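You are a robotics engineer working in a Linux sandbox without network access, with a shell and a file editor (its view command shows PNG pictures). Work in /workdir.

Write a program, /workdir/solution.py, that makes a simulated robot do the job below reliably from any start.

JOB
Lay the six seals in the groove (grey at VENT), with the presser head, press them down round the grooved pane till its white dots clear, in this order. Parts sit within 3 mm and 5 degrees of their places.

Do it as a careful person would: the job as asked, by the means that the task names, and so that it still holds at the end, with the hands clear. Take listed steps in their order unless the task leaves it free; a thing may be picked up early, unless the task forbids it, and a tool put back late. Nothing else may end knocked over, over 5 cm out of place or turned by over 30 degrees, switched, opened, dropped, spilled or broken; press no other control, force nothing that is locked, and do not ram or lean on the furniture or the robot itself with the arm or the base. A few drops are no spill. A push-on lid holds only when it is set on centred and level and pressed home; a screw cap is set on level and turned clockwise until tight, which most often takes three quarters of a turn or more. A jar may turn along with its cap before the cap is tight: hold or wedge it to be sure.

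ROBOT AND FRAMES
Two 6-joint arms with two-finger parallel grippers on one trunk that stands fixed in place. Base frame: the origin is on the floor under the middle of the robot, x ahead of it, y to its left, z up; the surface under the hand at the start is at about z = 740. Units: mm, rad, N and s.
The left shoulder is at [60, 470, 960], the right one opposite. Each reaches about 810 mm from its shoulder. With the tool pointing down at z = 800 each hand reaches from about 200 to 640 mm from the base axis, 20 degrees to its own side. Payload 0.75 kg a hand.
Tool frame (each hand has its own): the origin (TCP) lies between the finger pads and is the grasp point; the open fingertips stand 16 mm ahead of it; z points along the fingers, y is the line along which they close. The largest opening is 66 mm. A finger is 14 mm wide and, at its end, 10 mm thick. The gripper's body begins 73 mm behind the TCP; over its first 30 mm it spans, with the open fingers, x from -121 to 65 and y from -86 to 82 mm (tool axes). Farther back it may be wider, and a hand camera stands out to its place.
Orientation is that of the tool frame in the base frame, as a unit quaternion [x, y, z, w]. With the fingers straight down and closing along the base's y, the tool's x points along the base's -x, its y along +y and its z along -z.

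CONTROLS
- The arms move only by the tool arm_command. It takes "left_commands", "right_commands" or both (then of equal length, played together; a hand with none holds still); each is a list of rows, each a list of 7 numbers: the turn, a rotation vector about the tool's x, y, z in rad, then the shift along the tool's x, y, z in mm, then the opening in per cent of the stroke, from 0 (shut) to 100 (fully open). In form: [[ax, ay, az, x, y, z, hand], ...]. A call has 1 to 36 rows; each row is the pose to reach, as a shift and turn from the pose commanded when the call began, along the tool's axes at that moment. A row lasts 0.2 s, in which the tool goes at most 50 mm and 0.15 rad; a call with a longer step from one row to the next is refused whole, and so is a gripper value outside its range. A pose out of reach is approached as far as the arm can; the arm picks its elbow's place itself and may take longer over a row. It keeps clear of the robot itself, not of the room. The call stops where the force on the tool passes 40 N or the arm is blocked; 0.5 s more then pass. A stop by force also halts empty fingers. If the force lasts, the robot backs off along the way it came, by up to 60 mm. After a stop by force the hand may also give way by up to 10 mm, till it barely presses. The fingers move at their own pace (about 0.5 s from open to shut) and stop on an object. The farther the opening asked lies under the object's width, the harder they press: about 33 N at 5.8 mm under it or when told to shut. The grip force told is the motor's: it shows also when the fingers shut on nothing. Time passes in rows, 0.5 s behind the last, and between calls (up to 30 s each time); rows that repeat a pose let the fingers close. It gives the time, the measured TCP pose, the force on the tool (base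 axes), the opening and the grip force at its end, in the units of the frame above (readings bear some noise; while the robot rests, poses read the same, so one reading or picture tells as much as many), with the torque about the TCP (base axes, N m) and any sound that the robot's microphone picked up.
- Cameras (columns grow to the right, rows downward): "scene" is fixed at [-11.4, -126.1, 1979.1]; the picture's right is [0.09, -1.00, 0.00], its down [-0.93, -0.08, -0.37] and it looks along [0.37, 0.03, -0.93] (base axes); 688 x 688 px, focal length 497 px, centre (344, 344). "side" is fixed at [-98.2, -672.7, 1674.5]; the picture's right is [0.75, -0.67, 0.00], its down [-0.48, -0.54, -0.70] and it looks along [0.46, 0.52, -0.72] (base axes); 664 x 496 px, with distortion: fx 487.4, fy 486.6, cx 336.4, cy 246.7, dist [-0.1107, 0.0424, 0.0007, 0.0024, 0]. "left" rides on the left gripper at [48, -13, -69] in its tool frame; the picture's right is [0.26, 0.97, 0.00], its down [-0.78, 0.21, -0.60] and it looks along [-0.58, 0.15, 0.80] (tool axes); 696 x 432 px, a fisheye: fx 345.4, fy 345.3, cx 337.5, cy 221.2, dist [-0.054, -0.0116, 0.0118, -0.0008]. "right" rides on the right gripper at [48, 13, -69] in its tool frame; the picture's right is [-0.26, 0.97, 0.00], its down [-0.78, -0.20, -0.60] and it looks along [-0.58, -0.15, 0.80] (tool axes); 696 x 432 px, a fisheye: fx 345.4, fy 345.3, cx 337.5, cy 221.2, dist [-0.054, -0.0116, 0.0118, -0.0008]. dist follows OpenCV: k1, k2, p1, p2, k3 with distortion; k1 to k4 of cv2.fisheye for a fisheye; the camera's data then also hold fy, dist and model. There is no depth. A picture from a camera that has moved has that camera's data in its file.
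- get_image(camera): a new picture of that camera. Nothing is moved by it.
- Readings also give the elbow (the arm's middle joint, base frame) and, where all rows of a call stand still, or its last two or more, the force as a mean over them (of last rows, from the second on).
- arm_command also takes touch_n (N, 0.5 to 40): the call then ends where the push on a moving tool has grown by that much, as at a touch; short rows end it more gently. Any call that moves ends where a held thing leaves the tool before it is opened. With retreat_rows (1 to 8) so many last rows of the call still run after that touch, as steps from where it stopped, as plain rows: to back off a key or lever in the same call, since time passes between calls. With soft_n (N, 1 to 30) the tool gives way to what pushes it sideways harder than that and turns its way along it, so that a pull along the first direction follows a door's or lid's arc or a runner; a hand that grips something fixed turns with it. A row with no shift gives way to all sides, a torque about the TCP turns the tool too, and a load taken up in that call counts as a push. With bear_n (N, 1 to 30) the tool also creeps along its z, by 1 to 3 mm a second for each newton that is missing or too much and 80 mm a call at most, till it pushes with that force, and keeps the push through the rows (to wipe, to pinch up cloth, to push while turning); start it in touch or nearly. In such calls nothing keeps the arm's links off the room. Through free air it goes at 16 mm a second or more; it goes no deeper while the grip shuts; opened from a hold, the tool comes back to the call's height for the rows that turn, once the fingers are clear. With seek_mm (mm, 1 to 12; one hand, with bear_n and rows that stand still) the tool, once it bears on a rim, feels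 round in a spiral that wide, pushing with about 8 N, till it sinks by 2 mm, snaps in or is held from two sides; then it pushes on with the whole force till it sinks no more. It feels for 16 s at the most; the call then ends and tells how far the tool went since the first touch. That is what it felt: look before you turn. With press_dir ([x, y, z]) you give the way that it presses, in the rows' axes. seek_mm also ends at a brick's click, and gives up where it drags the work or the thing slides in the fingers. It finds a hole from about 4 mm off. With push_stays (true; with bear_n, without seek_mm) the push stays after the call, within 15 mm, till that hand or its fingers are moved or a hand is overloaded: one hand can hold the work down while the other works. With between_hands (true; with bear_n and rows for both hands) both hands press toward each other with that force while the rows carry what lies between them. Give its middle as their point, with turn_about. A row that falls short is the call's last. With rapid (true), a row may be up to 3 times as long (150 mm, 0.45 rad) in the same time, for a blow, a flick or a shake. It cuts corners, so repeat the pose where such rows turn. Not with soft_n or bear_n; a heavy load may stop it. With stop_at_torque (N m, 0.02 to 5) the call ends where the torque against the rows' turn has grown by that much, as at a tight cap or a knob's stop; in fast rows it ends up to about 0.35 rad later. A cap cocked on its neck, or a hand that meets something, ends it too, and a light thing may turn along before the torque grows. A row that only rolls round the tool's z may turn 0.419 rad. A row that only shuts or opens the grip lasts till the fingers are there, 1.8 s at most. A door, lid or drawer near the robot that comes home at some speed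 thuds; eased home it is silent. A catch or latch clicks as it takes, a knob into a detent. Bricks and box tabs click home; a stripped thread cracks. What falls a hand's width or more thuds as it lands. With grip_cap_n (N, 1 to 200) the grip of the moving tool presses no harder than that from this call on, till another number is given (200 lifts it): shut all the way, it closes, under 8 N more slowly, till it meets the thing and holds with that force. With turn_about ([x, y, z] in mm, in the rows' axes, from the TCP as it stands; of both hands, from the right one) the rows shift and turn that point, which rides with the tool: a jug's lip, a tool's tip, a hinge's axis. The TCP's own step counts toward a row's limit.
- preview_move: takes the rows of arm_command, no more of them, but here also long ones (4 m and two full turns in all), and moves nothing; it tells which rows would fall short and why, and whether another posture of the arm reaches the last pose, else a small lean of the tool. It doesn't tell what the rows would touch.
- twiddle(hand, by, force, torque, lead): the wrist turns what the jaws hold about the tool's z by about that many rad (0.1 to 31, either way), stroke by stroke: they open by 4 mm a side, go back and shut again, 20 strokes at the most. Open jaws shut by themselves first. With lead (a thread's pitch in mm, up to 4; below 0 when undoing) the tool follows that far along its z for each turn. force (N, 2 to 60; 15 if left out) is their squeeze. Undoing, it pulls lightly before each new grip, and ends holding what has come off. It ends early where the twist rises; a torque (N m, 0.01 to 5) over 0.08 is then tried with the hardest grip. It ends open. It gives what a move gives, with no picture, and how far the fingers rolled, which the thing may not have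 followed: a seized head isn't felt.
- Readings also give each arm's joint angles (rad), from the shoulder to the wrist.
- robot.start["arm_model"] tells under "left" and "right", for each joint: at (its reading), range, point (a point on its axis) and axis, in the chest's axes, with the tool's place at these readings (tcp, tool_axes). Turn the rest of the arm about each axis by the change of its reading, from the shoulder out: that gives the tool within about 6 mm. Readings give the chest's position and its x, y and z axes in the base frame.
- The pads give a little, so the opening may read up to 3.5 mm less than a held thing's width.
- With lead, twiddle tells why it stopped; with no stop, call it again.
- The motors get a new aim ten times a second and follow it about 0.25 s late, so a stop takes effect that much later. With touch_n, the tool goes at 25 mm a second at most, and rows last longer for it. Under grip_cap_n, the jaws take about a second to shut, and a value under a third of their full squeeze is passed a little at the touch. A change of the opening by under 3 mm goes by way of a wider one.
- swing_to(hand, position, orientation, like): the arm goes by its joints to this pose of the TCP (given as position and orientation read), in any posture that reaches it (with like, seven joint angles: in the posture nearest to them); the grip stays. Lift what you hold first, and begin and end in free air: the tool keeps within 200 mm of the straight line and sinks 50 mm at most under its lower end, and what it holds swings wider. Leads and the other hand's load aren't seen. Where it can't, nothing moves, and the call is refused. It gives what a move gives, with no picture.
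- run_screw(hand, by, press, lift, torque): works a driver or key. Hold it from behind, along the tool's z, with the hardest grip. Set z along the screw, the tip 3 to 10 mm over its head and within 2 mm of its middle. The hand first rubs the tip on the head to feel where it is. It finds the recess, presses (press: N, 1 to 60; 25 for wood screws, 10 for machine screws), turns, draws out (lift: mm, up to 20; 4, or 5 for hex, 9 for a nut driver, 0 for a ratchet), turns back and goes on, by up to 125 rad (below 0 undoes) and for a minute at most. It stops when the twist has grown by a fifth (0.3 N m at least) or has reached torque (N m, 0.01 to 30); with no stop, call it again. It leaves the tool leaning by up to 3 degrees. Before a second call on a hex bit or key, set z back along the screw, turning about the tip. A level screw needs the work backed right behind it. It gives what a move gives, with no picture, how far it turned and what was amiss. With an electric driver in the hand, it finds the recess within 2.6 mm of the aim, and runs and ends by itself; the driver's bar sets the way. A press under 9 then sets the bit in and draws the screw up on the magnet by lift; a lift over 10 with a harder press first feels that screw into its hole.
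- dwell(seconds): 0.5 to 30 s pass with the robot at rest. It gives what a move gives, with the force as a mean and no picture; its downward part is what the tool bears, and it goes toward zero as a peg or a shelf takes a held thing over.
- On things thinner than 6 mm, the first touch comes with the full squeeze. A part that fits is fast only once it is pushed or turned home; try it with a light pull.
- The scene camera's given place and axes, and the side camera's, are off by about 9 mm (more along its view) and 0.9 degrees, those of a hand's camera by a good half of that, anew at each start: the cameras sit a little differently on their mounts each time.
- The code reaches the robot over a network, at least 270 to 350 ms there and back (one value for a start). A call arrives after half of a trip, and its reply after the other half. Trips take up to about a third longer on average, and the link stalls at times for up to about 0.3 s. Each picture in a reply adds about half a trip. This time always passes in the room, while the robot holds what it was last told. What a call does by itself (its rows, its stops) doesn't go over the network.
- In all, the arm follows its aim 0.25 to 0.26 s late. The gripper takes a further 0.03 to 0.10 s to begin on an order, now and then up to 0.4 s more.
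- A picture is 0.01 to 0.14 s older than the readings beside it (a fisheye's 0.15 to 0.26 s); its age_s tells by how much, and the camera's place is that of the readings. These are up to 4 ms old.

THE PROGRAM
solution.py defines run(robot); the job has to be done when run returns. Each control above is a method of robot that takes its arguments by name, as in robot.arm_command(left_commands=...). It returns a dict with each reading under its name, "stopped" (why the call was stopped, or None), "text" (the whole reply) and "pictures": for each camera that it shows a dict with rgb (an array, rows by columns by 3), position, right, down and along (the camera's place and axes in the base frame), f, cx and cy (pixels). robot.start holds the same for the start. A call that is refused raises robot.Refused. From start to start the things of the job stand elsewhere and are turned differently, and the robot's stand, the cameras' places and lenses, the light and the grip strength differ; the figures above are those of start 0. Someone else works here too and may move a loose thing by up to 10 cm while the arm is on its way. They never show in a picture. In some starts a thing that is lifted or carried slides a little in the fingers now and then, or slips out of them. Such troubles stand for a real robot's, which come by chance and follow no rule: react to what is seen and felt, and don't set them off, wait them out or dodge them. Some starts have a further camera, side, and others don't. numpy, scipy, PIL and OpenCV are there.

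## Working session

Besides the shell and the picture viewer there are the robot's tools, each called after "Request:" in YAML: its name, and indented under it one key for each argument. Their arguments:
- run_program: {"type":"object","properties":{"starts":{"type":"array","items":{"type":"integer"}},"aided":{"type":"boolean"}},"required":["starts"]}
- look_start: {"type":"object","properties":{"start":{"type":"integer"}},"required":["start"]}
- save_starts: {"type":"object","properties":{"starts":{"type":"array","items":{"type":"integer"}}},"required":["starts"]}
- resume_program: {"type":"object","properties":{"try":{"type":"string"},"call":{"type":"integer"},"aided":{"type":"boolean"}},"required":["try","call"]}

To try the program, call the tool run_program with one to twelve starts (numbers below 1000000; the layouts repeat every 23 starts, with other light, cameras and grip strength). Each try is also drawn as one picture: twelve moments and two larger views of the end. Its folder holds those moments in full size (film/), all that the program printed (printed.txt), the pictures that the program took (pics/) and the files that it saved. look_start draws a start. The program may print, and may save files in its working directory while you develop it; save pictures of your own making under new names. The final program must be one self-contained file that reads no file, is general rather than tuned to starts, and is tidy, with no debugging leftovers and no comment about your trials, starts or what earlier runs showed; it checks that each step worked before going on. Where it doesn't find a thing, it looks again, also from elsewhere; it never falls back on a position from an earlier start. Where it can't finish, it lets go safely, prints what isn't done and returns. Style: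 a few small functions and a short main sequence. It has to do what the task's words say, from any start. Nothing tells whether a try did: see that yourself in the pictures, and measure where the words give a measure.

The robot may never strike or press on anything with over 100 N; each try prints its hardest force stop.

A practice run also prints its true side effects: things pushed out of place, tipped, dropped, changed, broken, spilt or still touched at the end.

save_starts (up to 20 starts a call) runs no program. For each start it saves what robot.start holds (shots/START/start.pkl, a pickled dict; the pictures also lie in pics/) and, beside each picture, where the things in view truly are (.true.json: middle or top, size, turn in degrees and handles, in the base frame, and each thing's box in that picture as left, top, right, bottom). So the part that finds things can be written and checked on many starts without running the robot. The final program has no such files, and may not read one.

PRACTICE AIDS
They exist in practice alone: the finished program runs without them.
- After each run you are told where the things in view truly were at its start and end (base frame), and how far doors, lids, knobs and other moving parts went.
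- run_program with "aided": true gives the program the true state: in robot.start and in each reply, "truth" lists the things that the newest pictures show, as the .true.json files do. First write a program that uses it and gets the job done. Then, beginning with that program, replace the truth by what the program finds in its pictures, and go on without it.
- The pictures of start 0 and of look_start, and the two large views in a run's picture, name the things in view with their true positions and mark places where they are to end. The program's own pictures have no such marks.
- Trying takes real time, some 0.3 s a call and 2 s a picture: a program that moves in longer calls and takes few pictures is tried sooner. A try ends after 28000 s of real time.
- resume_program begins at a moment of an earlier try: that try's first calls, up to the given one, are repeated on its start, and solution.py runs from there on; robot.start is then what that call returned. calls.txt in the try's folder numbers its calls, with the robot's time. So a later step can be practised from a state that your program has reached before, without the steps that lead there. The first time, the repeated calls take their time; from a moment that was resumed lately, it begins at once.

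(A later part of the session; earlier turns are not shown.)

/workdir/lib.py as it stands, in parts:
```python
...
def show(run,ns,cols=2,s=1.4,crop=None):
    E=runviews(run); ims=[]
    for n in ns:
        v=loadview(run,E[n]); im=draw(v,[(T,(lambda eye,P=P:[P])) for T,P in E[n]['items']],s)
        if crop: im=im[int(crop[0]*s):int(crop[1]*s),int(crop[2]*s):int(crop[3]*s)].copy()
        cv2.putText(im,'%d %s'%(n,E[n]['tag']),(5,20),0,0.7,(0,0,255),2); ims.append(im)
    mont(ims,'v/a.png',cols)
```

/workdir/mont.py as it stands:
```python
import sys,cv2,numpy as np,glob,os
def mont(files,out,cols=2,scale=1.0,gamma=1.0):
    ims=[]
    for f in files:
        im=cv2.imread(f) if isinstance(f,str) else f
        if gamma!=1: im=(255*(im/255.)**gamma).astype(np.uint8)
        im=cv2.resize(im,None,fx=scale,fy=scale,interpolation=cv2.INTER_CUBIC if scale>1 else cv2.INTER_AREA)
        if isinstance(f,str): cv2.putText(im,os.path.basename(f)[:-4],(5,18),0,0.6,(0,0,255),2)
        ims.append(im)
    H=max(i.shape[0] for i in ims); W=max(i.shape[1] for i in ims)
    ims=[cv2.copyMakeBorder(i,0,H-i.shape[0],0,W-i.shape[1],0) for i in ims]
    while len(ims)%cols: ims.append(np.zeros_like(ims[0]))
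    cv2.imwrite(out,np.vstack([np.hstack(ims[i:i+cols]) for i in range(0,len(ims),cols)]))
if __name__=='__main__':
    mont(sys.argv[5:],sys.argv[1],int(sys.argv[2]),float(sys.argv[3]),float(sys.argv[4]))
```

```bash
cd /workdir; grep -v "drive" runs/018_start26/out.txt | cut -c1-220 | head -60; echo; grep -E "OFF|SLOT|PLAN|STOP|SOUND|gripped|TROUBLE|Error|SEATED" runs/018_start24/out.txt | cut -c1-250 | head -90
```

```text
#8 t26  fingers 1.00 [ 3.35  1.41  4.74  0.   -0.    0.  ]
#8 t26 [v1] pane 0.96 284 [ 2.96 -2.89 -1.48  0.01  0.01  0.05]
#8 t26  solve [0.08] [448.64 188.41] [ 0.26 -0.12  0.07  0.1  -0.71 -1.48] [0. 0. 0. 0. 0. 0.]
#10 t30  fingers 0.98 [ 3.35  1.43  4.73  0.   -0.    0.  ]
#10 t30 [v2] pane 0.91 191 [-1.21 -0.72  1.84  0.01 -0.    0.  ]
#10 t30  solve [0.58 0.59] [448.35 188.89] [ 0.    0.17 -0.18  0.28 -0.8  -2.83] [0. 0. 0. 0. 0. 0.]
#13 t37  fingers 0.97 [ 3.33  1.4   4.82  0.   -0.    0.  ]
#13 t37 [v3] pane 1.00 300 [ 1.38  0.32 -0.41 -0.   -0.   -0.  ]
#13 t37  solve [0.69 0.5  0.45] [450.56 188.78] [ 0.03 -0.01  0.04  0.28 -0.8  -2.73] [0. 0. 0. 0. 0. 0.]
#16 t45  fingers 0.88 [ 3.35  1.38  4.7   0.   -0.    0.  ]
#16 t45 [v4] pane 1.00 166 [-3.01  3.14  0.44 -0.    0.   -0.03]
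#16 t45  solve [0.63 0.6  0.33 0.48] [450.81 188.83] [ 0.05  0.03  0.01  0.24 -0.83 -2.62] [0. 0. 0. 0. 0. 0.]
#18 t49  fingers 1.00 [ 3.35  1.4   4.72  0.   -0.    0.  ]
#18 t49 [v5] pane 0.97 248 [-2.14  3.14 -0.07  0.    0.   -0.  ]
#18 t49  solve [0.45 0.73 0.29 0.73 0.68] [450.71 188.81] [ 0.05 -0.02  0.03  0.26 -0.82 -2.63] [0. 0. 0. 0. 0. 0.]
#23 t66  fingers 0.94 [-2.03 -3.67  3.2  -0.    0.    0.  ]
#23 t66 [v6] pane 0.43 189 [ -2.76 -14.14   8.12  -0.02   0.01  -0.01]
#23 t66  solve [0.42 0.77 0.32 0.72 0.68 0.38] [449.74 187.53] [ 0.24 -0.01 -0.03  0.24 -0.77 -2.78] [-2.17  1.83  0.5   1.69  1.26 -5.83]
#25 t72  fingers 0.92 [-2.02 -3.67  3.17 -0.    0.    0.  ]
#25 t72 [v7] pane 0.24 94 [ 0.01 12.04 -5.17  0.13  0.    0.06]
#27 t75  fingers 1.00 [-2.01 -3.66  3.14 -0.    0.    0.  ]
#27 t75 [v8] pane 0.15 43 [ -3.21 -10.9   10.77  -0.02   0.06   0.08]
#29 t79  fingers 1.00 [-2.01 -3.65  3.13 -0.    0.    0.  ]
#29 t79 [v9] pane 0.14 61 [ -6.77 -13.56  10.01  -0.03   0.03  -0.04]
#31 t83  fingers 0.94 [-2.02 -3.66  3.12 -0.    0.    0.  ]
#31 t83 [v10] pane 0.16 58 [14.81  7.33 -9.35  0.01 -0.06 -0.01]
#33 t93  TROUBLE the right hand's camera can't make out the pane
#37 t106  fingers 0.85 [ 3.34  1.4   4.74  0.   -0.    0.  ]
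#37 t106 [v11] pane 0.94 228 [-0.47  1.42  0.28  0.    0.   -0.01]
#37 t106  solve [0.08] [444.23 187.14] [ 0.27  0.08 -0.07  0.63 -0.88 -1.19] [0. 0. 0. 0. 0. 0.]
#39 t110  fingers 0.88 [ 3.37  1.43  4.62  0.   -0.    0.  ]
#39 t110 [v12] pane 0.96 326 [-1.72  0.45  0.73 -0.    0.    0.04]
#39 t110  solve [0.72 0.77] [449.19 188.59] [ 0.06 -0.07  0.26  0.29 -1.11 -2.47] [0. 0. 0. 0. 0. 0.]
#41 t117  fingers 0.95 [ 3.34  1.42  4.77  0.   -0.    0.  ]
#41 t117 [v13] pane 1.00 321 [ 2.67 -1.62  0.57 -0.   -0.   -0.  ]
#41 t117  solve [0.24 0.25 0.44] [449.86 188.76] [ 0.08 -0.14  0.4   0.3  -1.06 -2.41] [0. 0. 0. 0. 0. 0.]
#43 t124  fingers 0.98 [ 3.35  1.39  4.74  0.   -0.    0.  ]
#43 t124 [v14] pane 0.97 226 [ 0.05  3.98 -0.31 -0.    0.    0.  ]
#43 t124  solve [0.31 0.43 0.19 0.44] [450.69 188.79] [ 0.05 -0.05  0.15  0.28 -0.91 -2.57] [0. 0. 0. 0. 0. 0.]
#45 t128  fingers 1.00 [ 3.34  1.39  4.73  0.   -0.    0.  ]
#45 t128 [v15] pane 0.97 248 [-2.3   2.87 -0.3   0.    0.    0.  ]
#45 t128  solve [0.29 0.45 0.17 0.49 0.32] [450.62 188.77] [ 0.05 -0.08  0.17  0.29 -0.91 -2.54] [0. 0. 0. 0. 0. 0.]
#50 t145  fingers 0.98 [-2.01 -3.67  3.2  -0.    0.    0.  ]
#50 t145 [v16] pane 0.42 184 [ -3.05 -14.44   8.81  -0.02   0.01  -0.01]
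#50 t145  solve [0.21 0.48 0.24 0.43 0.34 0.37] [449.84 187.71] [ 0.19 -0.06  0.12  0.29 -0.87 -2.74] [-2.    1.75  0.48  1.52  1.08 -5.61]
#52 t150  fingers 0.91 [-2.02 -3.66  3.2  -0.    0.    0.  ]
#52 t150 [v17] pane 0.26 98 [  0.44  16.67 -10.96   0.09   0.     0.06]
#54 t154  fingers 0.97 [-2.   -3.65  3.11 -0.    0.    0.  ]
#54 t154 [v18] pane 0.15 44 [-6.58 -7.79 14.21 -0.05  0.04  0.04]
#56 t158  fingers 0.97 [-2.01 -3.66  3.15 -0.    0.    0.  ]
#56 t158 [v19] pane 0.17 76 [ -5.54 -10.38   3.24  -0.03   0.05  -0.  ]
#58 t161  fingers 0.97 [-2.02 -3.63  3.12 -0.    0.    0.  ]
#58 t161 [v20] pane 0.16 65 [ 5.23  1.89 -3.7  -0.01 -0.05 -0.01]
#60 t171  TROUBLE the right hand's camera can't make out the pane
#64 t184  fingers 0.86 [ 3.34  1.4   4.76  0.   -0.    0.  ]
#64 t184 [v21] pane 0.90 227 [-3.07  1.64 -0.13  0.   -0.   -0.  ]
#64 t184  solve [0.08] [444.26 186.94] [ 0.26  0.04 -0.08  0.68 -0.84 -1.19] [0. 0. 0. 0. 0. 0.]
#66 t189  fingers 0.89 [ 3.37  1.42  4.61  0.   -0.    0.  ]
#66 t189 [v22] pane 0.96 321 [-1.59  0.31  0.72 -0.    0.01  0.  ]
#66 t189  solve [0.72 0.76] [449.68 188.63] [ 0.05 -0.09  0.2   0.2  -1.1  -2.58] [0. 0. 0. 0. 0. 0.]

#32 t87  === SLOT 0
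#34 t98  PLAN corner left 0.00 [-0.  0. 22.] lean 0.00 36 [522. 381. 766.]
#41 t111  gripped 11.80 [-0.06 -0.22  0.73]
#54 t131  OFF 1.10 [[-0.0, -0.0, -0.5], [0.0, 0.1, -0.7], [0.2, 0.2, -0.6]] [-6.  1.  6.]
#58 t140 [v17] SEATED 0 0.48 [-0.   0.  -0.1  0.2  0.1 -0.1 -0.   0.1 -0.1  0.2 -0.   0.1  0.1  0.2  0.5  0.5] TRUE [507.0, 373.0, 774.0] yaw -45.0 tilt 0 z [766.0, 781.0]
#58 t140  === SLOT 1
#60 t145  PLAN corner left 0.30 [-0.  0. 22.] lean 0.00 26 [521. 132. 766.]
#66 t156  gripped 11.40 [-1.25 -0.19 -0.99]
#75 t172  OFF 1.10 [[0.5, -0.4, 0.6], [0.1, -0.5, 0.6], [-0.3, -0.4, 0.6]] [ 2. -2.  6.]
#76 t177  OFF 2.20 [[0.7, -1.0, -1.3], [0.2, -0.4, -1.4], [0.1, 0.4, -1.1]] [-12.   8.   6.]
#80 t186 [v24] SEATED 1 0.74 [ 0.6  0.7  0.5 -6.5  0.8  0.6  0.6  0.6  0.7  0.5  0.7  0.3  0.5  0.6  0.7  0.7] TRUE [507.0, 147.0, 774.0] yaw -135.0 tilt 0 z [766.0, 781.0]
#80 t186  === SLOT 2
#82 t191  PLAN corner left 0.63 [-7.  0. 22.] lean 24.00 36 [383. 382. 766.]
#89 t203  gripped 11.70 [ 1.11 -0.74  0.14]
#100 t223  OFF 1.10 [[-1.3, 0.5, 2.6], [-0.7, 1.1, 2.2], [0.3, 1.1, 2.1]] [-1.  3.  9.]
#101 t228  OFF 2.20 [[0.5, 0.5, -3.8], [0.5, -0.3, -3.1], [0.1, -0.9, -2.5]] [ 6.  1. 10.]
#106 t242 [v31] SEATED 2 0.55 [0.5 0.6 0.6 0.5 0.8 0.5 0.5 0.5 0.3 0.5 0.2 0.3 0.2 0.  0.1 0.4] TRUE [391.0, 374.0, 774.0] yaw 44.0 tilt 0 z [766.0, 781.0]
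#106 t242  === SLOT 3
#109 t250  PLAN corner left 1.47 [-7.  0. 22.] lean 24.00 36 [382. 133. 766.]
#116 t261  gripped 11.90 [ 0.15 -0.19 -0.83]
#130 t281  OFF 1.10 [[0.6, 2.6, 1.2], [2.0, 0.9, 1.4], [1.8, -1.4, 2.1]] [-1. -1.  8.]
#131 t286  OFF 2.20 [[1.4, 0.6, -1.7], [1.5, -0.3, -1.5], [1.0, -1.0, -1.4]] [-1. -1. 12.]
#135 t295 [v38] SEATED 3 0.59 [0.6 0.6 0.4 0.5 0.5 0.3 0.5 0.7 0.6 0.5 0.5 0.3 0.6 0.4 0.7 0.5] TRUE [391.0, 146.0, 774.0] yaw 136.0 tilt 0 z [766.0, 781.0]
#135 t295  === SLOT 4
#140 t314  PLAN straight right 3.00 [-0.  0. 22.] lean 0.00 36 [291.   3. 740.]
#146 t324  gripped 11.10 [-0.21  0.55 -0.08]
#158 t358  PLAN straight left 0.00 [-0.  0. 22.] lean 0.00 36 [542. 257. 766.]
#163 t367  gripped 10.80 [0.39 0.79 0.53]
#176 t388  OFF 1.10 [[0.3, -0.0, 1.1], [0.3, -0.0, 1.1], [0.3, -0.1, 1.1]] [-6.  3.  6.]
#177 t393  OFF 2.20 [[-0.4, -1.0, 0.5], [-0.4, -1.1, 0.2], [-0.4, -1.2, -0.2]] [-14.   7.   7.]
#181 t401 [v48] SEATED 4 2.12 [0.8 0.7 2.1 9.4 0.7 0.9 0.7 0.8 5.8 0.7 0.8 0.6] TRUE [539.0, 260.0, 774.0] yaw -90.0 tilt 0 z [766.0, 781.0]
#183 t404 [v49] SEATED 4 3.74 [0.6 0.7 0.8 0.7 3.7 5.5 0.9 0.9 0.7 0.6 4.3 1. ] TRUE [539.0, 260.0, 774.0] yaw -90.0 tilt 0 z [766.0, 781.0]
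#185 t409 [v50] SEATED 4 5.70 [5.7 0.6 0.7 0.8 0.7 0.6 6.9 1.3 0.7 0.7 0.7 0.7] TRUE [539.0, 260.0, 774.0] yaw -90.0 tilt 0 z [766.0, 781.0]
#185 t409  TROUBLE a straight seal does not sit in the groove
#193 t433  PLAN straight left 0.00 [-0.  0. 22.] lean 0.00 36 [291.   3. 740.]
#198 t446  gripped 11.10 [-0.33 -0.4   0.28]
#205 t460  === SLOT 4
#207 t463  PLAN straight left 0.00 [-0.  0. 22.] lean 0.00 36 [542. 257. 766.]
#213 t473  gripped 10.70 [ 0.02  0.6  -1.18]
#222 t489  OFF 1.10 [[-0.1, -0.5, 0.3], [-0.1, -0.5, 0.3], [-0.1, -0.6, 0.2]] [-8.  3.  4.]
#226 t497 [v60] SEATED 4 2.35 [0.6 0.7 2.4 9.3 0.8 0.6 0.7 0.5 5.7 0.7 0.5 0.6] TRUE [539.0, 260.0, 774.0] yaw -90.0 tilt 0 z [766.0, 781.0]
#228 t501 [v61] SEATED 4 4.25 [0.8 0.6 0.5 0.8 4.2 6.3 0.5 0.4 0.4 0.5 4.3 1.1] TRUE [539.0, 260.0, 774.0] yaw -90.0 tilt 0 z [766.0, 781.0]
#230 t505 [v62] SEATED 4 6.53 [6.5 0.6 0.5 0.5 0.6 0.6 7.2 1.3 0.5 0.6 0.5 0.6] TRUE [539.0, 260.0, 774.0] yaw -90.0 tilt 0 z [766.0, 781.0]
#230 t505  TROUBLE a straight seal does not sit in the groove
#238 t530  PLAN straight left 0.00 [-0.  0. 22.] lean 0.00 36 [291.   3. 740.]
#245 t545  gripped 10.80 [-0.38  0.18 -0.36]
#252 t560  === SLOT 4
#254 t562  PLAN straight left 0.00 [-0.  0. 22.] lean 0.00 36 [542. 257. 766.]
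#260 t572  gripped 10.90 [ 0.33 -0.71  0.99]
#273 t593  OFF 1.10 [[-0.0, 0.3, -0.6], [-0.0, 0.2, -0.5], [-0.0, 0.2, -0.4]] [-11.   5.   5.]
#277 t601 [v72] SEATED 4 2.23 [0.3 0.4 2.2 9.3 0.3 0.2 0.2 0.3 5.8 0.2 0.3 0.2] TRUE [538.0, 260.0, 774.0] yaw -90.0 tilt 0 z [766.0, 781.0]
#279 t604 [v73] SEATED 4 3.35 [ 0.3  0.4  0.2  0.1  3.3  9.4  0.4  0.2  0.2  0.1 -0.4  0.9] TRUE [538.0, 260.0, 774.0] yaw -90.0 tilt 0 z [766.0, 781.0]
#281 t609 [v74] SEATED 4 6.73 [6.7 0.1 0.2 0.1 0.2 0.2 7.2 1.4 0.  0.2 0.3 0.2] TRUE [538.0, 260.0, 774.0] yaw -90.0 tilt 0 z [766.0, 781.0]
#281 t609  TROUBLE a straight seal does not sit in the groove
#289 t634  PLAN straight left 0.00 [-0.  0. 22.] lean 0.00 36 [291.   3. 740.]
#295 t646  gripped 11.20 [-0.19  0.31  0.66]
#302 t660  === SLOT 4
#304 t662  PLAN straight left 0.00 [-0.  0. 22.] lean 0.00 36 [542. 257. 766.]
#310 t673  gripped 10.70 [-0.09  0.68 -1.06]
#321 t691  OFF 1.10 [[0.1, 0.3, 1.0], [0.1, 0.3, 0.8], [0.1, 0.3, 0.7]] [-7.  4.  6.]
#322 t696  OFF 2.20 [[-1.4, -0.7, -0.6], [-1.4, -0.7, -0.8], [-1.4, -0.7, -1.0]] [-11.   5.   6.]
#326 t705 [v84] SEATED 4 2.47 [0.8 0.8 2.5 9.5 0.8 0.8 0.7 0.8 5.6 0.7 0.7 0.7] TRUE [539.0, 259.0, 774.0] yaw -90.0 tilt 0 z [766.0, 781.0]
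#328 t708 [v85] SEATED 4 3.48 [0.8 0.8 0.6 0.6 3.5 9.4 0.8 0.6 0.6 0.6 4.1 1. ] TRUE [539.0, 259.0, 774.0] yaw -90.0 tilt 0 z [766.0, 781.0]
#330 t712 [v86] SEATED 4 6.31 [6.3 0.8 0.7 0.7 0.7 0.8 6.9 1.5 0.8 0.8 0.6 0.7] TRUE [539.0, 259.0, 774.0] yaw -90.0 tilt 0 z [766.0, 781.0]
#330 t712  TROUBLE a straight seal does not sit in the groove
#338 t737  PLAN straight left 0.00 [-0.  0. 22.] lean 0.00 36 [291.   3. 740.]
#344 t751  gripped 10.70 [-0.12  0.18  0.57]
#351 t764  === SLOT 4
#353 t767  PLAN straight left 0.00 [-0.  0. 22.] lean 0.00 36 [542. 257. 766.]
#360 t778  gripped 10.60 [0.59 0.12 1.28]
#370 t795  OFF 1.10 [[-0.7, -2.0, 3.4], [-0.7, -1.9, 3.2], [-0.7, -1.7, 3.0]] [2. 0. 7.]
#371 t800  OFF 2.20 [[0.3, -1.2, -0.3], [0.3, -1.0, -0.4], [0.3, -0.8, -0.4]] [-9.  5.  8.]
#375 t808 [v96] SEATED 4 3.59 [0.7 0.7 2.3 9.5 0.7 0.9 0.6 0.8 5.9 0.8 0.5 0.7] TRUE [539.0, 260.0, 774.0] yaw -90.0 tilt 0 z [766.0, 781.0]
#377 t811 [v97] SEATED 4 2.10 [0.8 0.8 0.6 0.6 4.  0.2 0.7 0.7 0.6 0.5 4.2 1. ] TRUE [539.0, 260.0, 774.0] yaw -90.0 tilt 0 z [766.0, 781.0]
#379 t816 [v98] SEATED 4 5.85 [5.9 0.9 0.8 0.8 0.8 0.7 6.5 1.2 0.8 0.7 0.9 0.9] TRUE [539.0, 260.0, 774.0] yaw -90.0 tilt 0 z [766.0, 781.0]
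#379 t816  TROUBLE a straight seal does not sit in the groove
#387 t839  PLAN straight left 0.00 [-0.  0. 22.] lean 0.00 36 [291.   3. 740.]
#393 t852  gripped 10.70 [-0.56 -0.13 -0.46]
#400 t866  === SLOT 4
#402 t869  PLAN straight left 0.00 [-0.  0. 22.] lean 0.00 36 [542. 257. 766.]
#408 t879  gripped 10.80 [ 0.52  0.41 -0.91]
#417 t894  OFF 1.10 [[0.5, 0.3, -0.2], [0.5, 0.2, 0.0], [0.5, 0.1, 0.3]] [1. 0. 3.]
#421 t902 [v108] SEATED 4 2.19 [-0.  -0.1  2.2  9.4 -0.1  0.1 -0.1  0.1  5.5  0.1 -0.  -0.2] TRUE [538.0, 260.0, 774.0] yaw -90.0 tilt 0 z [766.0, 781.0]
#423 t906 [v109] SEATED 4 3.80 [ 0.  -0.2 -0.1  0.1  3.8  9.7 -0.1 -0.2 -0.2 -0.1 -0.6  1.2] TRUE [538.0, 260.0, 774.0] yaw -90.0 tilt 0 z [766.0, 781.0]
#425 t910 [v110] SEATED 4 3.23 [ 6.9 -0.1 -0.  -0.1 -0.  -0.2  7.2  1.2 -0.1 -0.  -0.   0. ] TRUE [538.0, 260.0, 774.0] yaw -90.0 tilt 0 z [766.0, 781.0]
#425 t910  TROUBLE a straight seal does not sit in the groove
#433 t936  PLAN straight left 0.00 [-0.  0. 22.] lean 0.00 36 [291.   3. 740.]
#439 t950  gripped 10.90 [-0.09  0.08  0.05]
#446 t964  === SLOT 4
#448 t966  PLAN straight left 0.00 [-0.  0. 22.] lean 0.00 36 [542. 257. 766.]
```

```bash
cd /workdir; export OMP_NUM_THREADS=1 OPENBLAS_NUM_THREADS=1; python - <<'E'
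from lib import *
show('runs/018_start26',[6,7,8,9],2,1.1); a=cv2.imread('v/a.png')
show('runs/018_start24',[48,49],2,1.1); b=cv2.imread('v/a.png')
cv2.imwrite('v/a.png',np.vstack([a,b]))
E
grep -E "OFF|SLOT|PLAN|STOP|SOUND|gripped|TROUBLE|Error|SEATED|held|pane" runs/018_start25/out.txt | cut -c1-200 | sed -n 12,75p
```

```text
#36 t107  PLAN corner left 0.47 [ 1. -0. 22.] lean 12.00 36 [528. 380. 766.]
#41 t116  gripped 11.40 [ 1.57 -0.51  0.09]
#46 t128 [v13] held 0.97 70 [-0.15 -0.4   0.09 -0.08 -2.2   3.44]
#46 t128 [v14] pane 0.96 98 [ 0.   -0.16  0.65 -0.    0.    0.  ]
#48 t132 [v15] held 0.96 69 [-0.16 -0.41  0.11 -0.08 -2.2   3.44]
#48 t132 [v16] pane 0.96 66 [-0.01  0.2  -0.2   0.   -0.    0.  ]
#54 t141  OFF 1.10 [[0.1, 0.5, 0.7], [0.4, 0.2, 0.8], [0.4, -0.2, 0.7]] [-4.  1.  6.]
#55 t146  OFF 2.20 [[-0.2, -1.1, -0.9], [-0.6, -0.2, -1.6], [-0.4, 0.9, -2.4]] [-5. -1.  5.]
#59 t154 [v17] SEATED 0 0.69 [ 0.7  0.6  0.5  0.6  0.2  0.2  0.3  0.3  0.4  0.2 -0.1 -0.1 -0.3 -0.2 -0.1] TRUE [507.0, 373.0, 774.0] yaw -45.0 tilt 0 z [766.0, 781.0]
#59 t154  === SLOT 1
#61 t162  PLAN corner left 0.47 [ 1. -0. 22.] lean 12.00 36 [524. 131. 766.]
#67 t173  gripped 11.20 [ 0.84 -0.24  0.29]
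#71 t182 [v20] held 0.93 66 [-1.13 -0.39 -0.47 -0.1  -0.26  2.42]
#71 t182 [v21] pane 1.00 128 [ 0.21  0.32 -0.12 -0.   -0.   -0.  ]
#73 t184 [v22] held 0.94 67 [-0.92 -0.33 -0.09 -0.02 -0.35  2.77]
#73 t184 [v23] pane 0.98 88 [ 0.06  0.47  0.21  0.   -0.   -0.  ]
#83 t198  OFF 1.10 [[1.9, -1.6, 2.0], [0.2, -2.4, 2.3], [-1.6, -1.8, 1.6]] [ 1. -1.  4.]
#84 t203  OFF 2.20 [[1.0, -0.0, -2.5], [1.0, -0.2, -2.5], [0.7, -0.3, -2.5]] [ 3. -4.  7.]
#88 t212 [v24] SEATED 1 0.62 [ 0.   0.1  0.2 -0.  -7.2  0.1  0.2  0.2  0.2  0.   0.   0.1  0.3  0.3  0.5  0.6] TRUE [507.0, 147.0, 774.0] yaw -135.0 tilt 0 z [766.0, 781.0]
#88 t212  === SLOT 2
#90 t216  PLAN corner left 0.47 [ 1. -0. 22.] lean 12.00 36 [389. 382. 766.]
#97 t227  gripped 11.10 [ 0.58 -1.39  0.78]
#100 t234 [v27] held 0.97 68 [-1.21 -0.74  1.36 -0.81 -1.88  2.06]
#100 t234 [v28] pane 0.89 87 [ 0.83 -0.07 -0.   -0.    0.    0.  ]
#102 t236 [v29] held 0.97 68 [-0.34 -0.57  1.66  0.68 -2.34  2.94]
#102 t236 [v30] pane 0.94 84 [-0.28 -0.03  0.69  0.   -0.   -0.  ]
#106 t244  OFF 1.10 [[0.6, -0.0, 0.9], [0.5, -0.4, 0.9], [0.0, -0.6, 0.6]] [-1.  1.  7.]
#107 t249  OFF 2.20 [[0.2, -0.4, -4.0], [0.1, -0.0, -3.8], [0.2, 0.3, -3.7]] [-4. -0.  4.]
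#112 t262 [v31] SEATED 2 0.70 [0.3 0.5 0.4 0.5 0.5 0.6 0.6 0.3 0.6 0.6 0.3 0.4 0.4 0.6 0.7] TRUE [391.0, 374.0, 774.0] yaw 44.0 tilt 0 z [766.0, 781.0]
#112 t262  === SLOT 3
#115 t272  PLAN corner left 1.94 [33.  8. 22.] lean 24.00 36 [385. 133. 766.]
#122 t284  gripped 10.90 [-1.37  2.21 -1.05]
#126 t292 [v34] held 0.92 33 [0.2  0.23 0.17 0.07 0.52 0.76]
#126 t292 [v35] pane 1.00 22 [ 0.44 -0.07 -0.01  0.   -0.   -0.  ]
#126 t292  TROUBLE the hand's camera can't make out the groove
#129 t299 [v36] held 0.94 34 [0.05 0.4  1.4  0.01 0.11 0.6 ]
#136 t317  === SLOT 3
#139 t328  PLAN corner left 1.92 [33.  8. 22.] lean 24.00 36 [385. 133. 766.]
#146 t340  gripped 10.80 [-1.8   2.02 -1.99]
#150 t348 [v39] held 0.94 34 [-0.16  0.45  1.95  0.05 -0.36  0.52]
#150 t348 [v40] pane 1.00 26 [ 0.05 -0.09  0.2  -0.   -0.    0.  ]
#150 t348  TROUBLE the hand's camera can't make out the groove
#153 t355 [v41] held 0.94 34 [-0.11  0.44  1.98  0.04 -0.29  0.53]
#160 t373  === SLOT 3
#163 t384  PLAN corner left 2.03 [37. 10. 22.] lean 24.00 36 [385. 133. 766.]
#172 t399  gripped 11.60 [-1.04  1.09 -2.25]
#176 t407 [v44] held 1.00 34 [ 2.45 -0.07  0.23 -0.05 -0.97 -2.45]
#176 t407 [v45] pane 1.00 22 [ 0.42 -0.38 -0.01 -0.   -0.   -0.  ]
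#176 t407  TROUBLE the hand's camera can't make out the groove
#179 t414 [v46] held 0.95 35 [ 4.46 -0.08 -0.19 -1.18  1.42 -2.18]
#186 t433  === SLOT 3
#189 t444  PLAN corner left 2.16 [37. 10. 22.] lean 24.00 36 [385. 133. 766.]
#195 t455  gripped 11.30 [ 0.28  0.54 -0.02]
#198 t462 [v49] held 0.97 35 [ 0.17  0.17  1.43 -0.05 -0.35 -2.03]
#198 t462 [v50] pane 1.00 24 [ 0.69 -0.5   0.01 -0.   -0.   -0.  ]
#198 t462  TROUBLE the hand's camera can't make out the groove
#201 t469 [v51] held 0.92 34 [ 3.12 -0.11 -0.11 -0.12  4.24 -2.51]
#208 t488  === SLOT 3
#211 t500  PLAN corner left 2.16 [37. 10. 22.] lean 24.00 36 [385. 133. 766.]
#218 t512  gripped 11.40 [-0.19  0.89 -0.19]
#221 t519 [v54] held 0.97 33 [ 0.64 -0.01  0.04 -0.03 -0.03 -1.56]
#221 t519 [v55] pane 1.00 23 [ 0.3  -0.19  0.23 -0.   -0.    0.  ]
#221 t519  TROUBLE the hand's camera can't make out the groove
#224 t526 [v56] held 0.94 34 [ 2.92  0.07  1.19 -0.1   0.95 -2.59]
```

View /workdir/v/a.png

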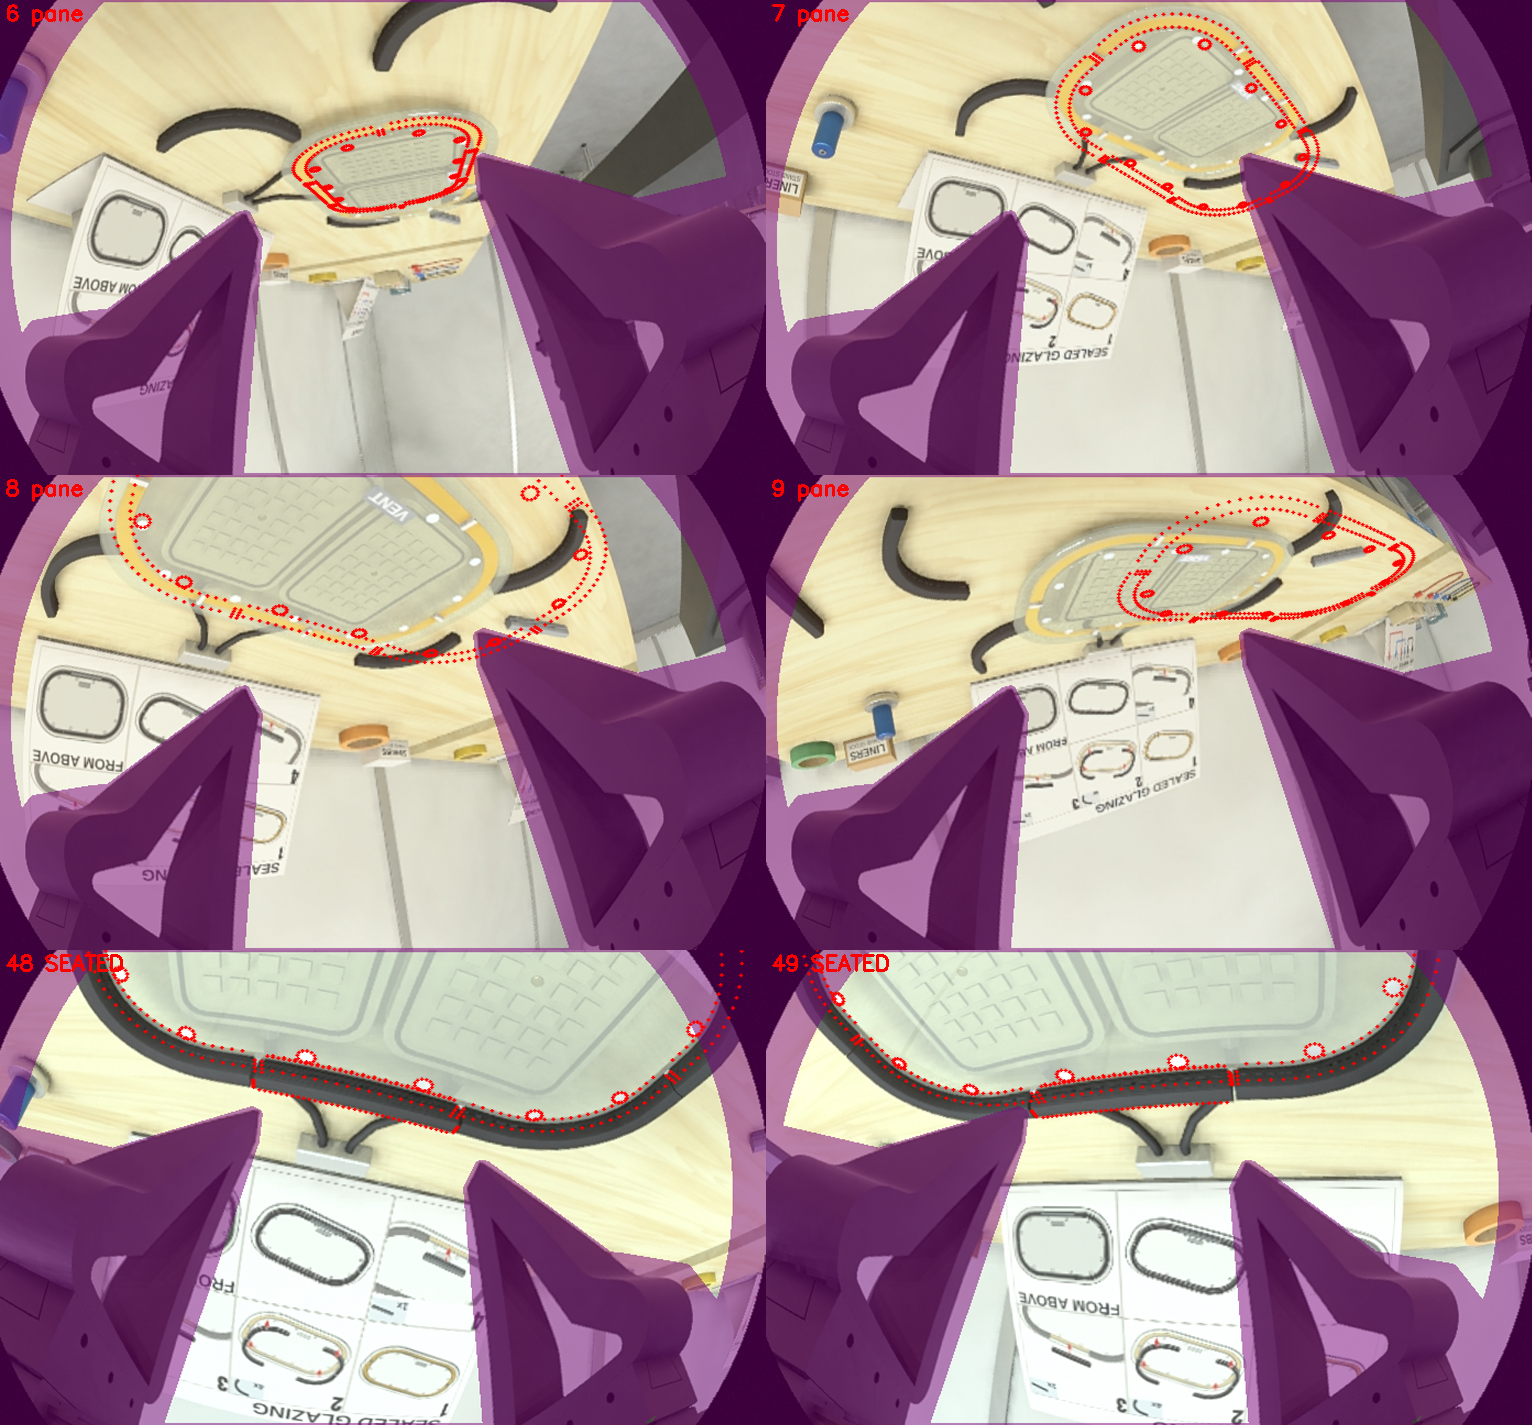

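```bash
cd /workdir; export OMP_NUM_THREADS=1 OPENBLAS_NUM_THREADS=1; grep -E "OFF|SLOT|PLAN|STOP|SOUND|gripped|TROUBLE|Error|SEATED|held|pane" runs/018_start27/out.txt | cut -c1-220 | sed -n 12,110p
```

```text
#35 t107  PLAN corner left 0.00 [-0.  0. 22.] lean 0.00 36 [481. 420. 766.]
#42 t118  gripped 11.80 [ 0.45 -0.9   0.02]
#45 t123 [v13] held 0.96 73 [ 0.67 -0.24  0.03 -0.1   0.1   2.96]
#45 t123 [v14] pane 0.95 120 [-0.23  0.56 -0.47  0.   -0.   -0.  ]
#47 t125 [v15] held 1.00 77 [ 0.55 -0.28 -0.13 -0.19  0.22  2.81]
#47 t125 [v16] pane 0.85 85 [ 0.14 -0.51  0.56 -0.   -0.    0.  ]
#53 t134  OFF 1.10 [[0.1, -0.4, -0.2], [-0.2, -0.4, -0.3], [-0.5, -0.2, -0.5]] [ 2. -0.  5.]
#57 t143 [v17] SEATED 0 0.75 [0.2 0.2 0.2 0.5 0.2 0.3 0.2 0.2 0.5 0.5 0.3 0.3 0.4 0.4 0.7 0.6] TRUE [472.0, 409.0, 774.0] yaw -45.0 tilt 0 z [766.0, 781.0]
#57 t143  === SLOT 1
#60 t151  PLAN corner left 0.00 [-0.  0. 22.] lean 0.00 36 [482. 171. 766.]
#67 t162  gripped 11.90 [ 0.11  1.48 -0.35]
#72 t173 [v20] held 1.00 76 [-0.51 -0.39  0.09 -0.18  0.85  1.74]
#72 t173 [v21] pane 1.00 187 [ 0.08  0.28 -0.23  0.   -0.    0.  ]
#74 t175 [v22] held 1.00 79 [-0.12 -0.22  0.82 -0.04  0.3   2.34]
#74 t175 [v23] pane 0.98 168 [ 0.02 -0.02  0.21 -0.    0.    0.  ]
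#78 t183  OFF 1.10 [[0.0, 0.1, -0.2], [0.1, 0.1, -0.3], [0.2, 0.1, -0.3]] [ 3. -2.  4.]
#82 t192 [v24] SEATED 1 0.34 [ 0.3  0.3  0.3  0.   0.2 -0.   0.   0.1 -0.1  0.1 -0.1 -0.3 -0.3 -0.2 -0.1 -0.1] TRUE [471.0, 183.0, 774.0] yaw -135.0 tilt 0 z [766.0, 781.0]
#82 t192  === SLOT 2
#84 t197  PLAN corner left 0.00 [-0.  0. 22.] lean 0.00 36 [342. 420. 766.]
#89 t206  gripped 11.60 [ 1.26 -0.62 -0.06]
#93 t213 [v27] held 0.97 76 [ 2.44 -0.24  1.33 -0.24  3.84  6.45]
#93 t213 [v28] pane 1.00 117 [ 0.34 -0.29 -0.42  0.    0.    0.  ]
#95 t215 [v29] held 0.97 76 [ 2.45 -0.26  1.27 -0.19  3.81  6.48]
#95 t215 [v30] pane 0.97 116 [-0.2  -0.14  0.59  0.    0.   -0.  ]
#100 t223  OFF 1.10 [[-0.5, 0.1, -1.2], [-0.4, 0.2, -1.0], [-0.2, 0.2, -1.3]] [1. 0. 7.]
#105 t236 [v31] SEATED 2 0.47 [-0.1 -0.  -0.2 -0.1  0.   0.2 -0.   0.1  0.2  0.1  0.1  0.2  0.1  0.1  0.3  0.4] TRUE [355.0, 408.0, 774.0] yaw 45.0 tilt 0 z [766.0, 781.0]
#105 t236  === SLOT 3
#108 t244  PLAN corner left 1.18 [23.  4. 22.] lean 12.00 36 [343. 171. 766.]
#115 t256  gripped 11.70 [ 0.69 -0.32  3.63]
#119 t266 [v34] held 1.00 45 [-0.64  0.29  1.16 -0.14 -0.16 -3.34]
#119 t266 [v35] pane 0.87 26 [ 0.64 -1.3  -0.21 -0.   -0.   -0.  ]
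#119 t266  TROUBLE the hand's camera can't make out the groove
#123 t276 [v36] held 0.97 39 [ 2.25 -0.21 -0.6  -0.66  1.3  -5.92]
#130 t294  === SLOT 3
#133 t307  PLAN corner left 1.17 [23.  4. 22.] lean 12.00 36 [343. 171. 766.]
#139 t318  gripped 12.00 [ 0.96 -0.45  2.95]
#141 t321  STOP stopped in row 1 (left hand): the held thing left the tool; the commanded pose is now the measured one
#141 t321  TROUBLE stopped in row 1 (left hand): the held thing left the tool; the commanded pose is now the measured one
#146 t334  === SLOT 3
#149 t347  PLAN corner left 0.45 [-3.  0. 22.] lean 12.00 36 [343. 171. 766.]
#155 t359  gripped 12.10 [-0.53  0.    0.37]
#159 t365 [v41] held 0.88 68 [-1.17 -0.07 -1.34  0.15  0.06  2.24]
#159 t365 [v42] pane 0.94 99 [ 1.38 -0.57 -0.9   0.    0.    0.  ]
#161 t368 [v43] held 0.88 67 [-1.15  0.08 -1.05 -0.02 -0.09  2.31]
#161 t368 [v44] pane 0.98 86 [ 0.07 -0.29  0.61 -0.   -0.   -0.  ]
#165 t374  OFF 1.10 [[-0.1, 0.7, 0.3], [0.4, 0.6, -0.0], [0.7, 0.1, 0.1]] [-0. -1.  8.]
#169 t383 [v45] SEATED 3 5.37 [ 5.5  5.1 -3.4  4.   3.4  2.8  2.3  2.   1.8  1.6  1.3  1.4  1.2  1.2  1.7  2.1] TRUE [354.0, 183.0, 775.0] yaw -46.0 tilt 176 z [765.0, 786.0]
#171 t386 [v46] SEATED 3 4.51 [5.  4.  3.4 3.  3.1 2.6 2.  1.8 1.7 1.9 2.2 2.2 2.5 3.6 4.1] TRUE [354.0, 183.0, 775.0] yaw -46.0 tilt 176 z [765.0, 786.0]
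#173 t390 [v47] SEATED 3 5.68 [5.5 5.4 4.8 4.3 3.6 3.  2.4 1.9 1.7 1.5 1.5 1.3 1.3 1.  1.4 1.9] TRUE [354.0, 183.0, 775.0] yaw -46.0 tilt 176 z [765.0, 786.0]
#173 t390  TROUBLE a corner seal does not sit in the groove
#179 t410  PLAN corner left 0.00 [-0.  0. 22.] lean 0.00 36 [291. 129. 740.]
#187 t425  gripped 11.80 [1.01 0.75 0.14]
#190 t432 [v50] held 0.86 68 [ 1.41 -0.22 -0.03 -0.16 -0.27  5.09]
#194 t442  === SLOT 3
#196 t444  PLAN corner left 0.00 [-0.  0. 22.] lean 0.00 36 [343. 171. 766.]
#203 t456  gripped 11.60 [ 0.45  1.01 -0.93]
#206 t463 [v53] held 0.94 73 [ 2.47 -0.34  1.19 -0.14 -2.19  6.15]
#206 t463 [v54] pane 0.91 94 [ 0.61 -0.46 -0.68 -0.    0.    0.  ]
#208 t465 [v55] held 0.91 70 [ 3.36 -0.31  0.96 -0.19 -1.92  6.71]
#208 t465 [v56] pane 0.98 79 [ 0.05  0.34  0.22  0.   -0.   -0.  ]
#212 t473  OFF 1.10 [[0.3, -0.1, 3.4], [0.2, -0.3, 3.4], [-0.1, -0.3, 3.5]] [-4.  3. 11.]
#213 t478  OFF 2.20 [[3.1, 0.2, -0.1], [3.0, -0.8, -0.1], [1.8, -1.5, 0.1]] [ 3. -6. 15.]
#216 t483 [v57] held 0.81 62 [ 0.6  -0.    1.57 -0.1  -1.08  5.05]
#216 t483 [v58] pane 0.97 77 [ 0.24 -0.25 -0.19 -0.   -0.    0.  ]
#220 t489  OFF 1.10 [[0.7, 0.0, 0.6], [0.6, -0.2, 0.3], [0.4, -0.3, 0.3]] [ 1. -2.  7.]
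#224 t498 [v59] SEATED 3 4.73 [ 4.8  4.3 -4.4  3.3  3.   2.5  1.9  1.7  1.5  1.5  1.   1.3  1.3  1.4  2.   2.3] TRUE [354.0, 183.0, 775.0] yaw -47.0 tilt 176 z [764.0, 786.0]
#226 t501 [v60] SEATED 3 5.64 [4.  3.2 2.8 2.5 2.3 1.9 1.6 1.6 1.7 1.9 2.6 3.  3.6 4.7 5.7] TRUE [354.0, 183.0, 775.0] yaw -47.0 tilt 176 z [764.0, 786.0]
#228 t505 [v61] SEATED 3 4.40 [4.4 4.3 3.9 3.4 2.9 2.4 2.  1.7 1.4 1.4 1.3 1.1 1.4 1.4 1.8 2.4] TRUE [354.0, 183.0, 775.0] yaw -47.0 tilt 176 z [764.0, 786.0]
#228 t505  TROUBLE a corner seal does not sit in the groove
#234 t527  PLAN corner left 0.00 [-0.  0. 22.] lean 0.00 36 [291. 129. 740.]
#240 t541  gripped 11.60 [ 0.77  0.77 -0.74]
#243 t548 [v64] held 0.85 66 [ 1.23 -0.23 -0.11 -0.17 -0.68  5.11]
#247 t558  === SLOT 3
#249 t560  PLAN corner left 0.00 [-0.  0. 22.] lean 0.00 36 [343. 171. 766.]
#255 t570  gripped 12.00 [ 0.71 -0.83 -0.06]
#258 t577 [v67] held 0.96 76 [ 1.56 -0.2  -0.79 -0.21  0.47  3.82]
#258 t577 [v68] pane 0.90 93 [ 1.01 -0.78 -0.79 -0.    0.   -0.  ]
#260 t580 [v69] held 0.92 73 [-1.52 -0.23  0.13 -0.05  0.5   1.75]
#260 t580 [v70] pane 0.97 78 [-0.14  0.46  0.38 -0.    0.    0.  ]
#265 t588  OFF 1.10 [[0.3, 0.0, 1.1], [0.2, -0.1, 0.9], [0.1, -0.2, 0.9]] [-4.  4.  8.]
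#266 t593  OFF 2.20 [[2.4, 0.6, -2.0], [2.7, -0.2, -2.0], [2.1, -1.0, -1.8]] [ 5. -6. 11.]
#269 t597 [v71] held 0.89 70 [ 0.13  0.1  -1.07 -0.2   2.39  4.17]
#269 t597 [v72] pane 0.98 87 [-0.44 -0.16 -0.03 -0.    0.    0.  ]
#277 t608  OFF 1.10 [[-0.2, -0.7, 0.4], [-0.6, -0.4, -0.0], [-0.7, 0.2, -0.3]] [-6.  8.  6.]
#281 t617 [v73] SEATED 3 5.86 [ 5.9  5.8 -2.3  5.   4.8  4.3  3.7  3.3  2.7  2.4  2.1  1.8  1.4  1.1  1.   1.3] TRUE [353.0, 183.0, 776.0] yaw -46.0 tilt 178 z [765.0, 786.0]
#283 t620 [v74] SEATED 3 5.48 [5.5 5.2 4.7 4.4 4.  3.9 3.5 3.1 2.7 2.5 2.5 2.2 1.8 2.  2.6] TRUE [353.0, 183.0, 776.0] yaw -46.0 tilt 178 z [765.0, 786.0]
#285 t624 [v75] SEATED 3 6.24 [6.2 6.2 6.  5.4 4.9 4.2 3.8 3.3 2.9 2.4 2.1 1.7 1.5 1.  1.3 0.9] TRUE [353.0, 183.0, 776.0] yaw -46.0 tilt 178 z [765.0, 786.0]
#285 t624  TROUBLE a corner seal does not sit in the groove
#291 t645  PLAN corner left 0.00 [-0.  0. 22.] lean 0.00 36 [291. 129. 740.]
#298 t659  gripped 11.30 [1.57 1.23 0.95]
#301 t666 [v78] held 0.82 64 [ 3.92 -0.29  2.07 -0.07 -2.67  6.58]
#305 t676  === SLOT 3
#307 t678  PLAN corner left 0.00 [-0.  0. 22.] lean 0.00 36 [343. 171. 766.]
#313 t687  gripped 12.00 [-0.02 -0.45  1.14]
#316 t695 [v81] held 0.97 77 [ 0.53 -0.27 -0.74 -0.19  0.32  4.51]
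#316 t695 [v82] pane 0.90 95 [ 1.03 -0.42 -0.58 -0.    0.    0.  ]
#318 t697 [v83] held 0.95 75 [-2.23 -0.36 -0.21 -0.14  0.4   2.45]
#318 t697 [v84] pane 0.98 80 [-0.08  0.1   0.49 -0.    0.    0.  ]
#322 t704  OFF 1.10 [[1.0, 1.3, 0.8], [1.6, 0.2, 1.1], [1.2, -1.1, 1.3]] [ 1. -1.  7.]
```

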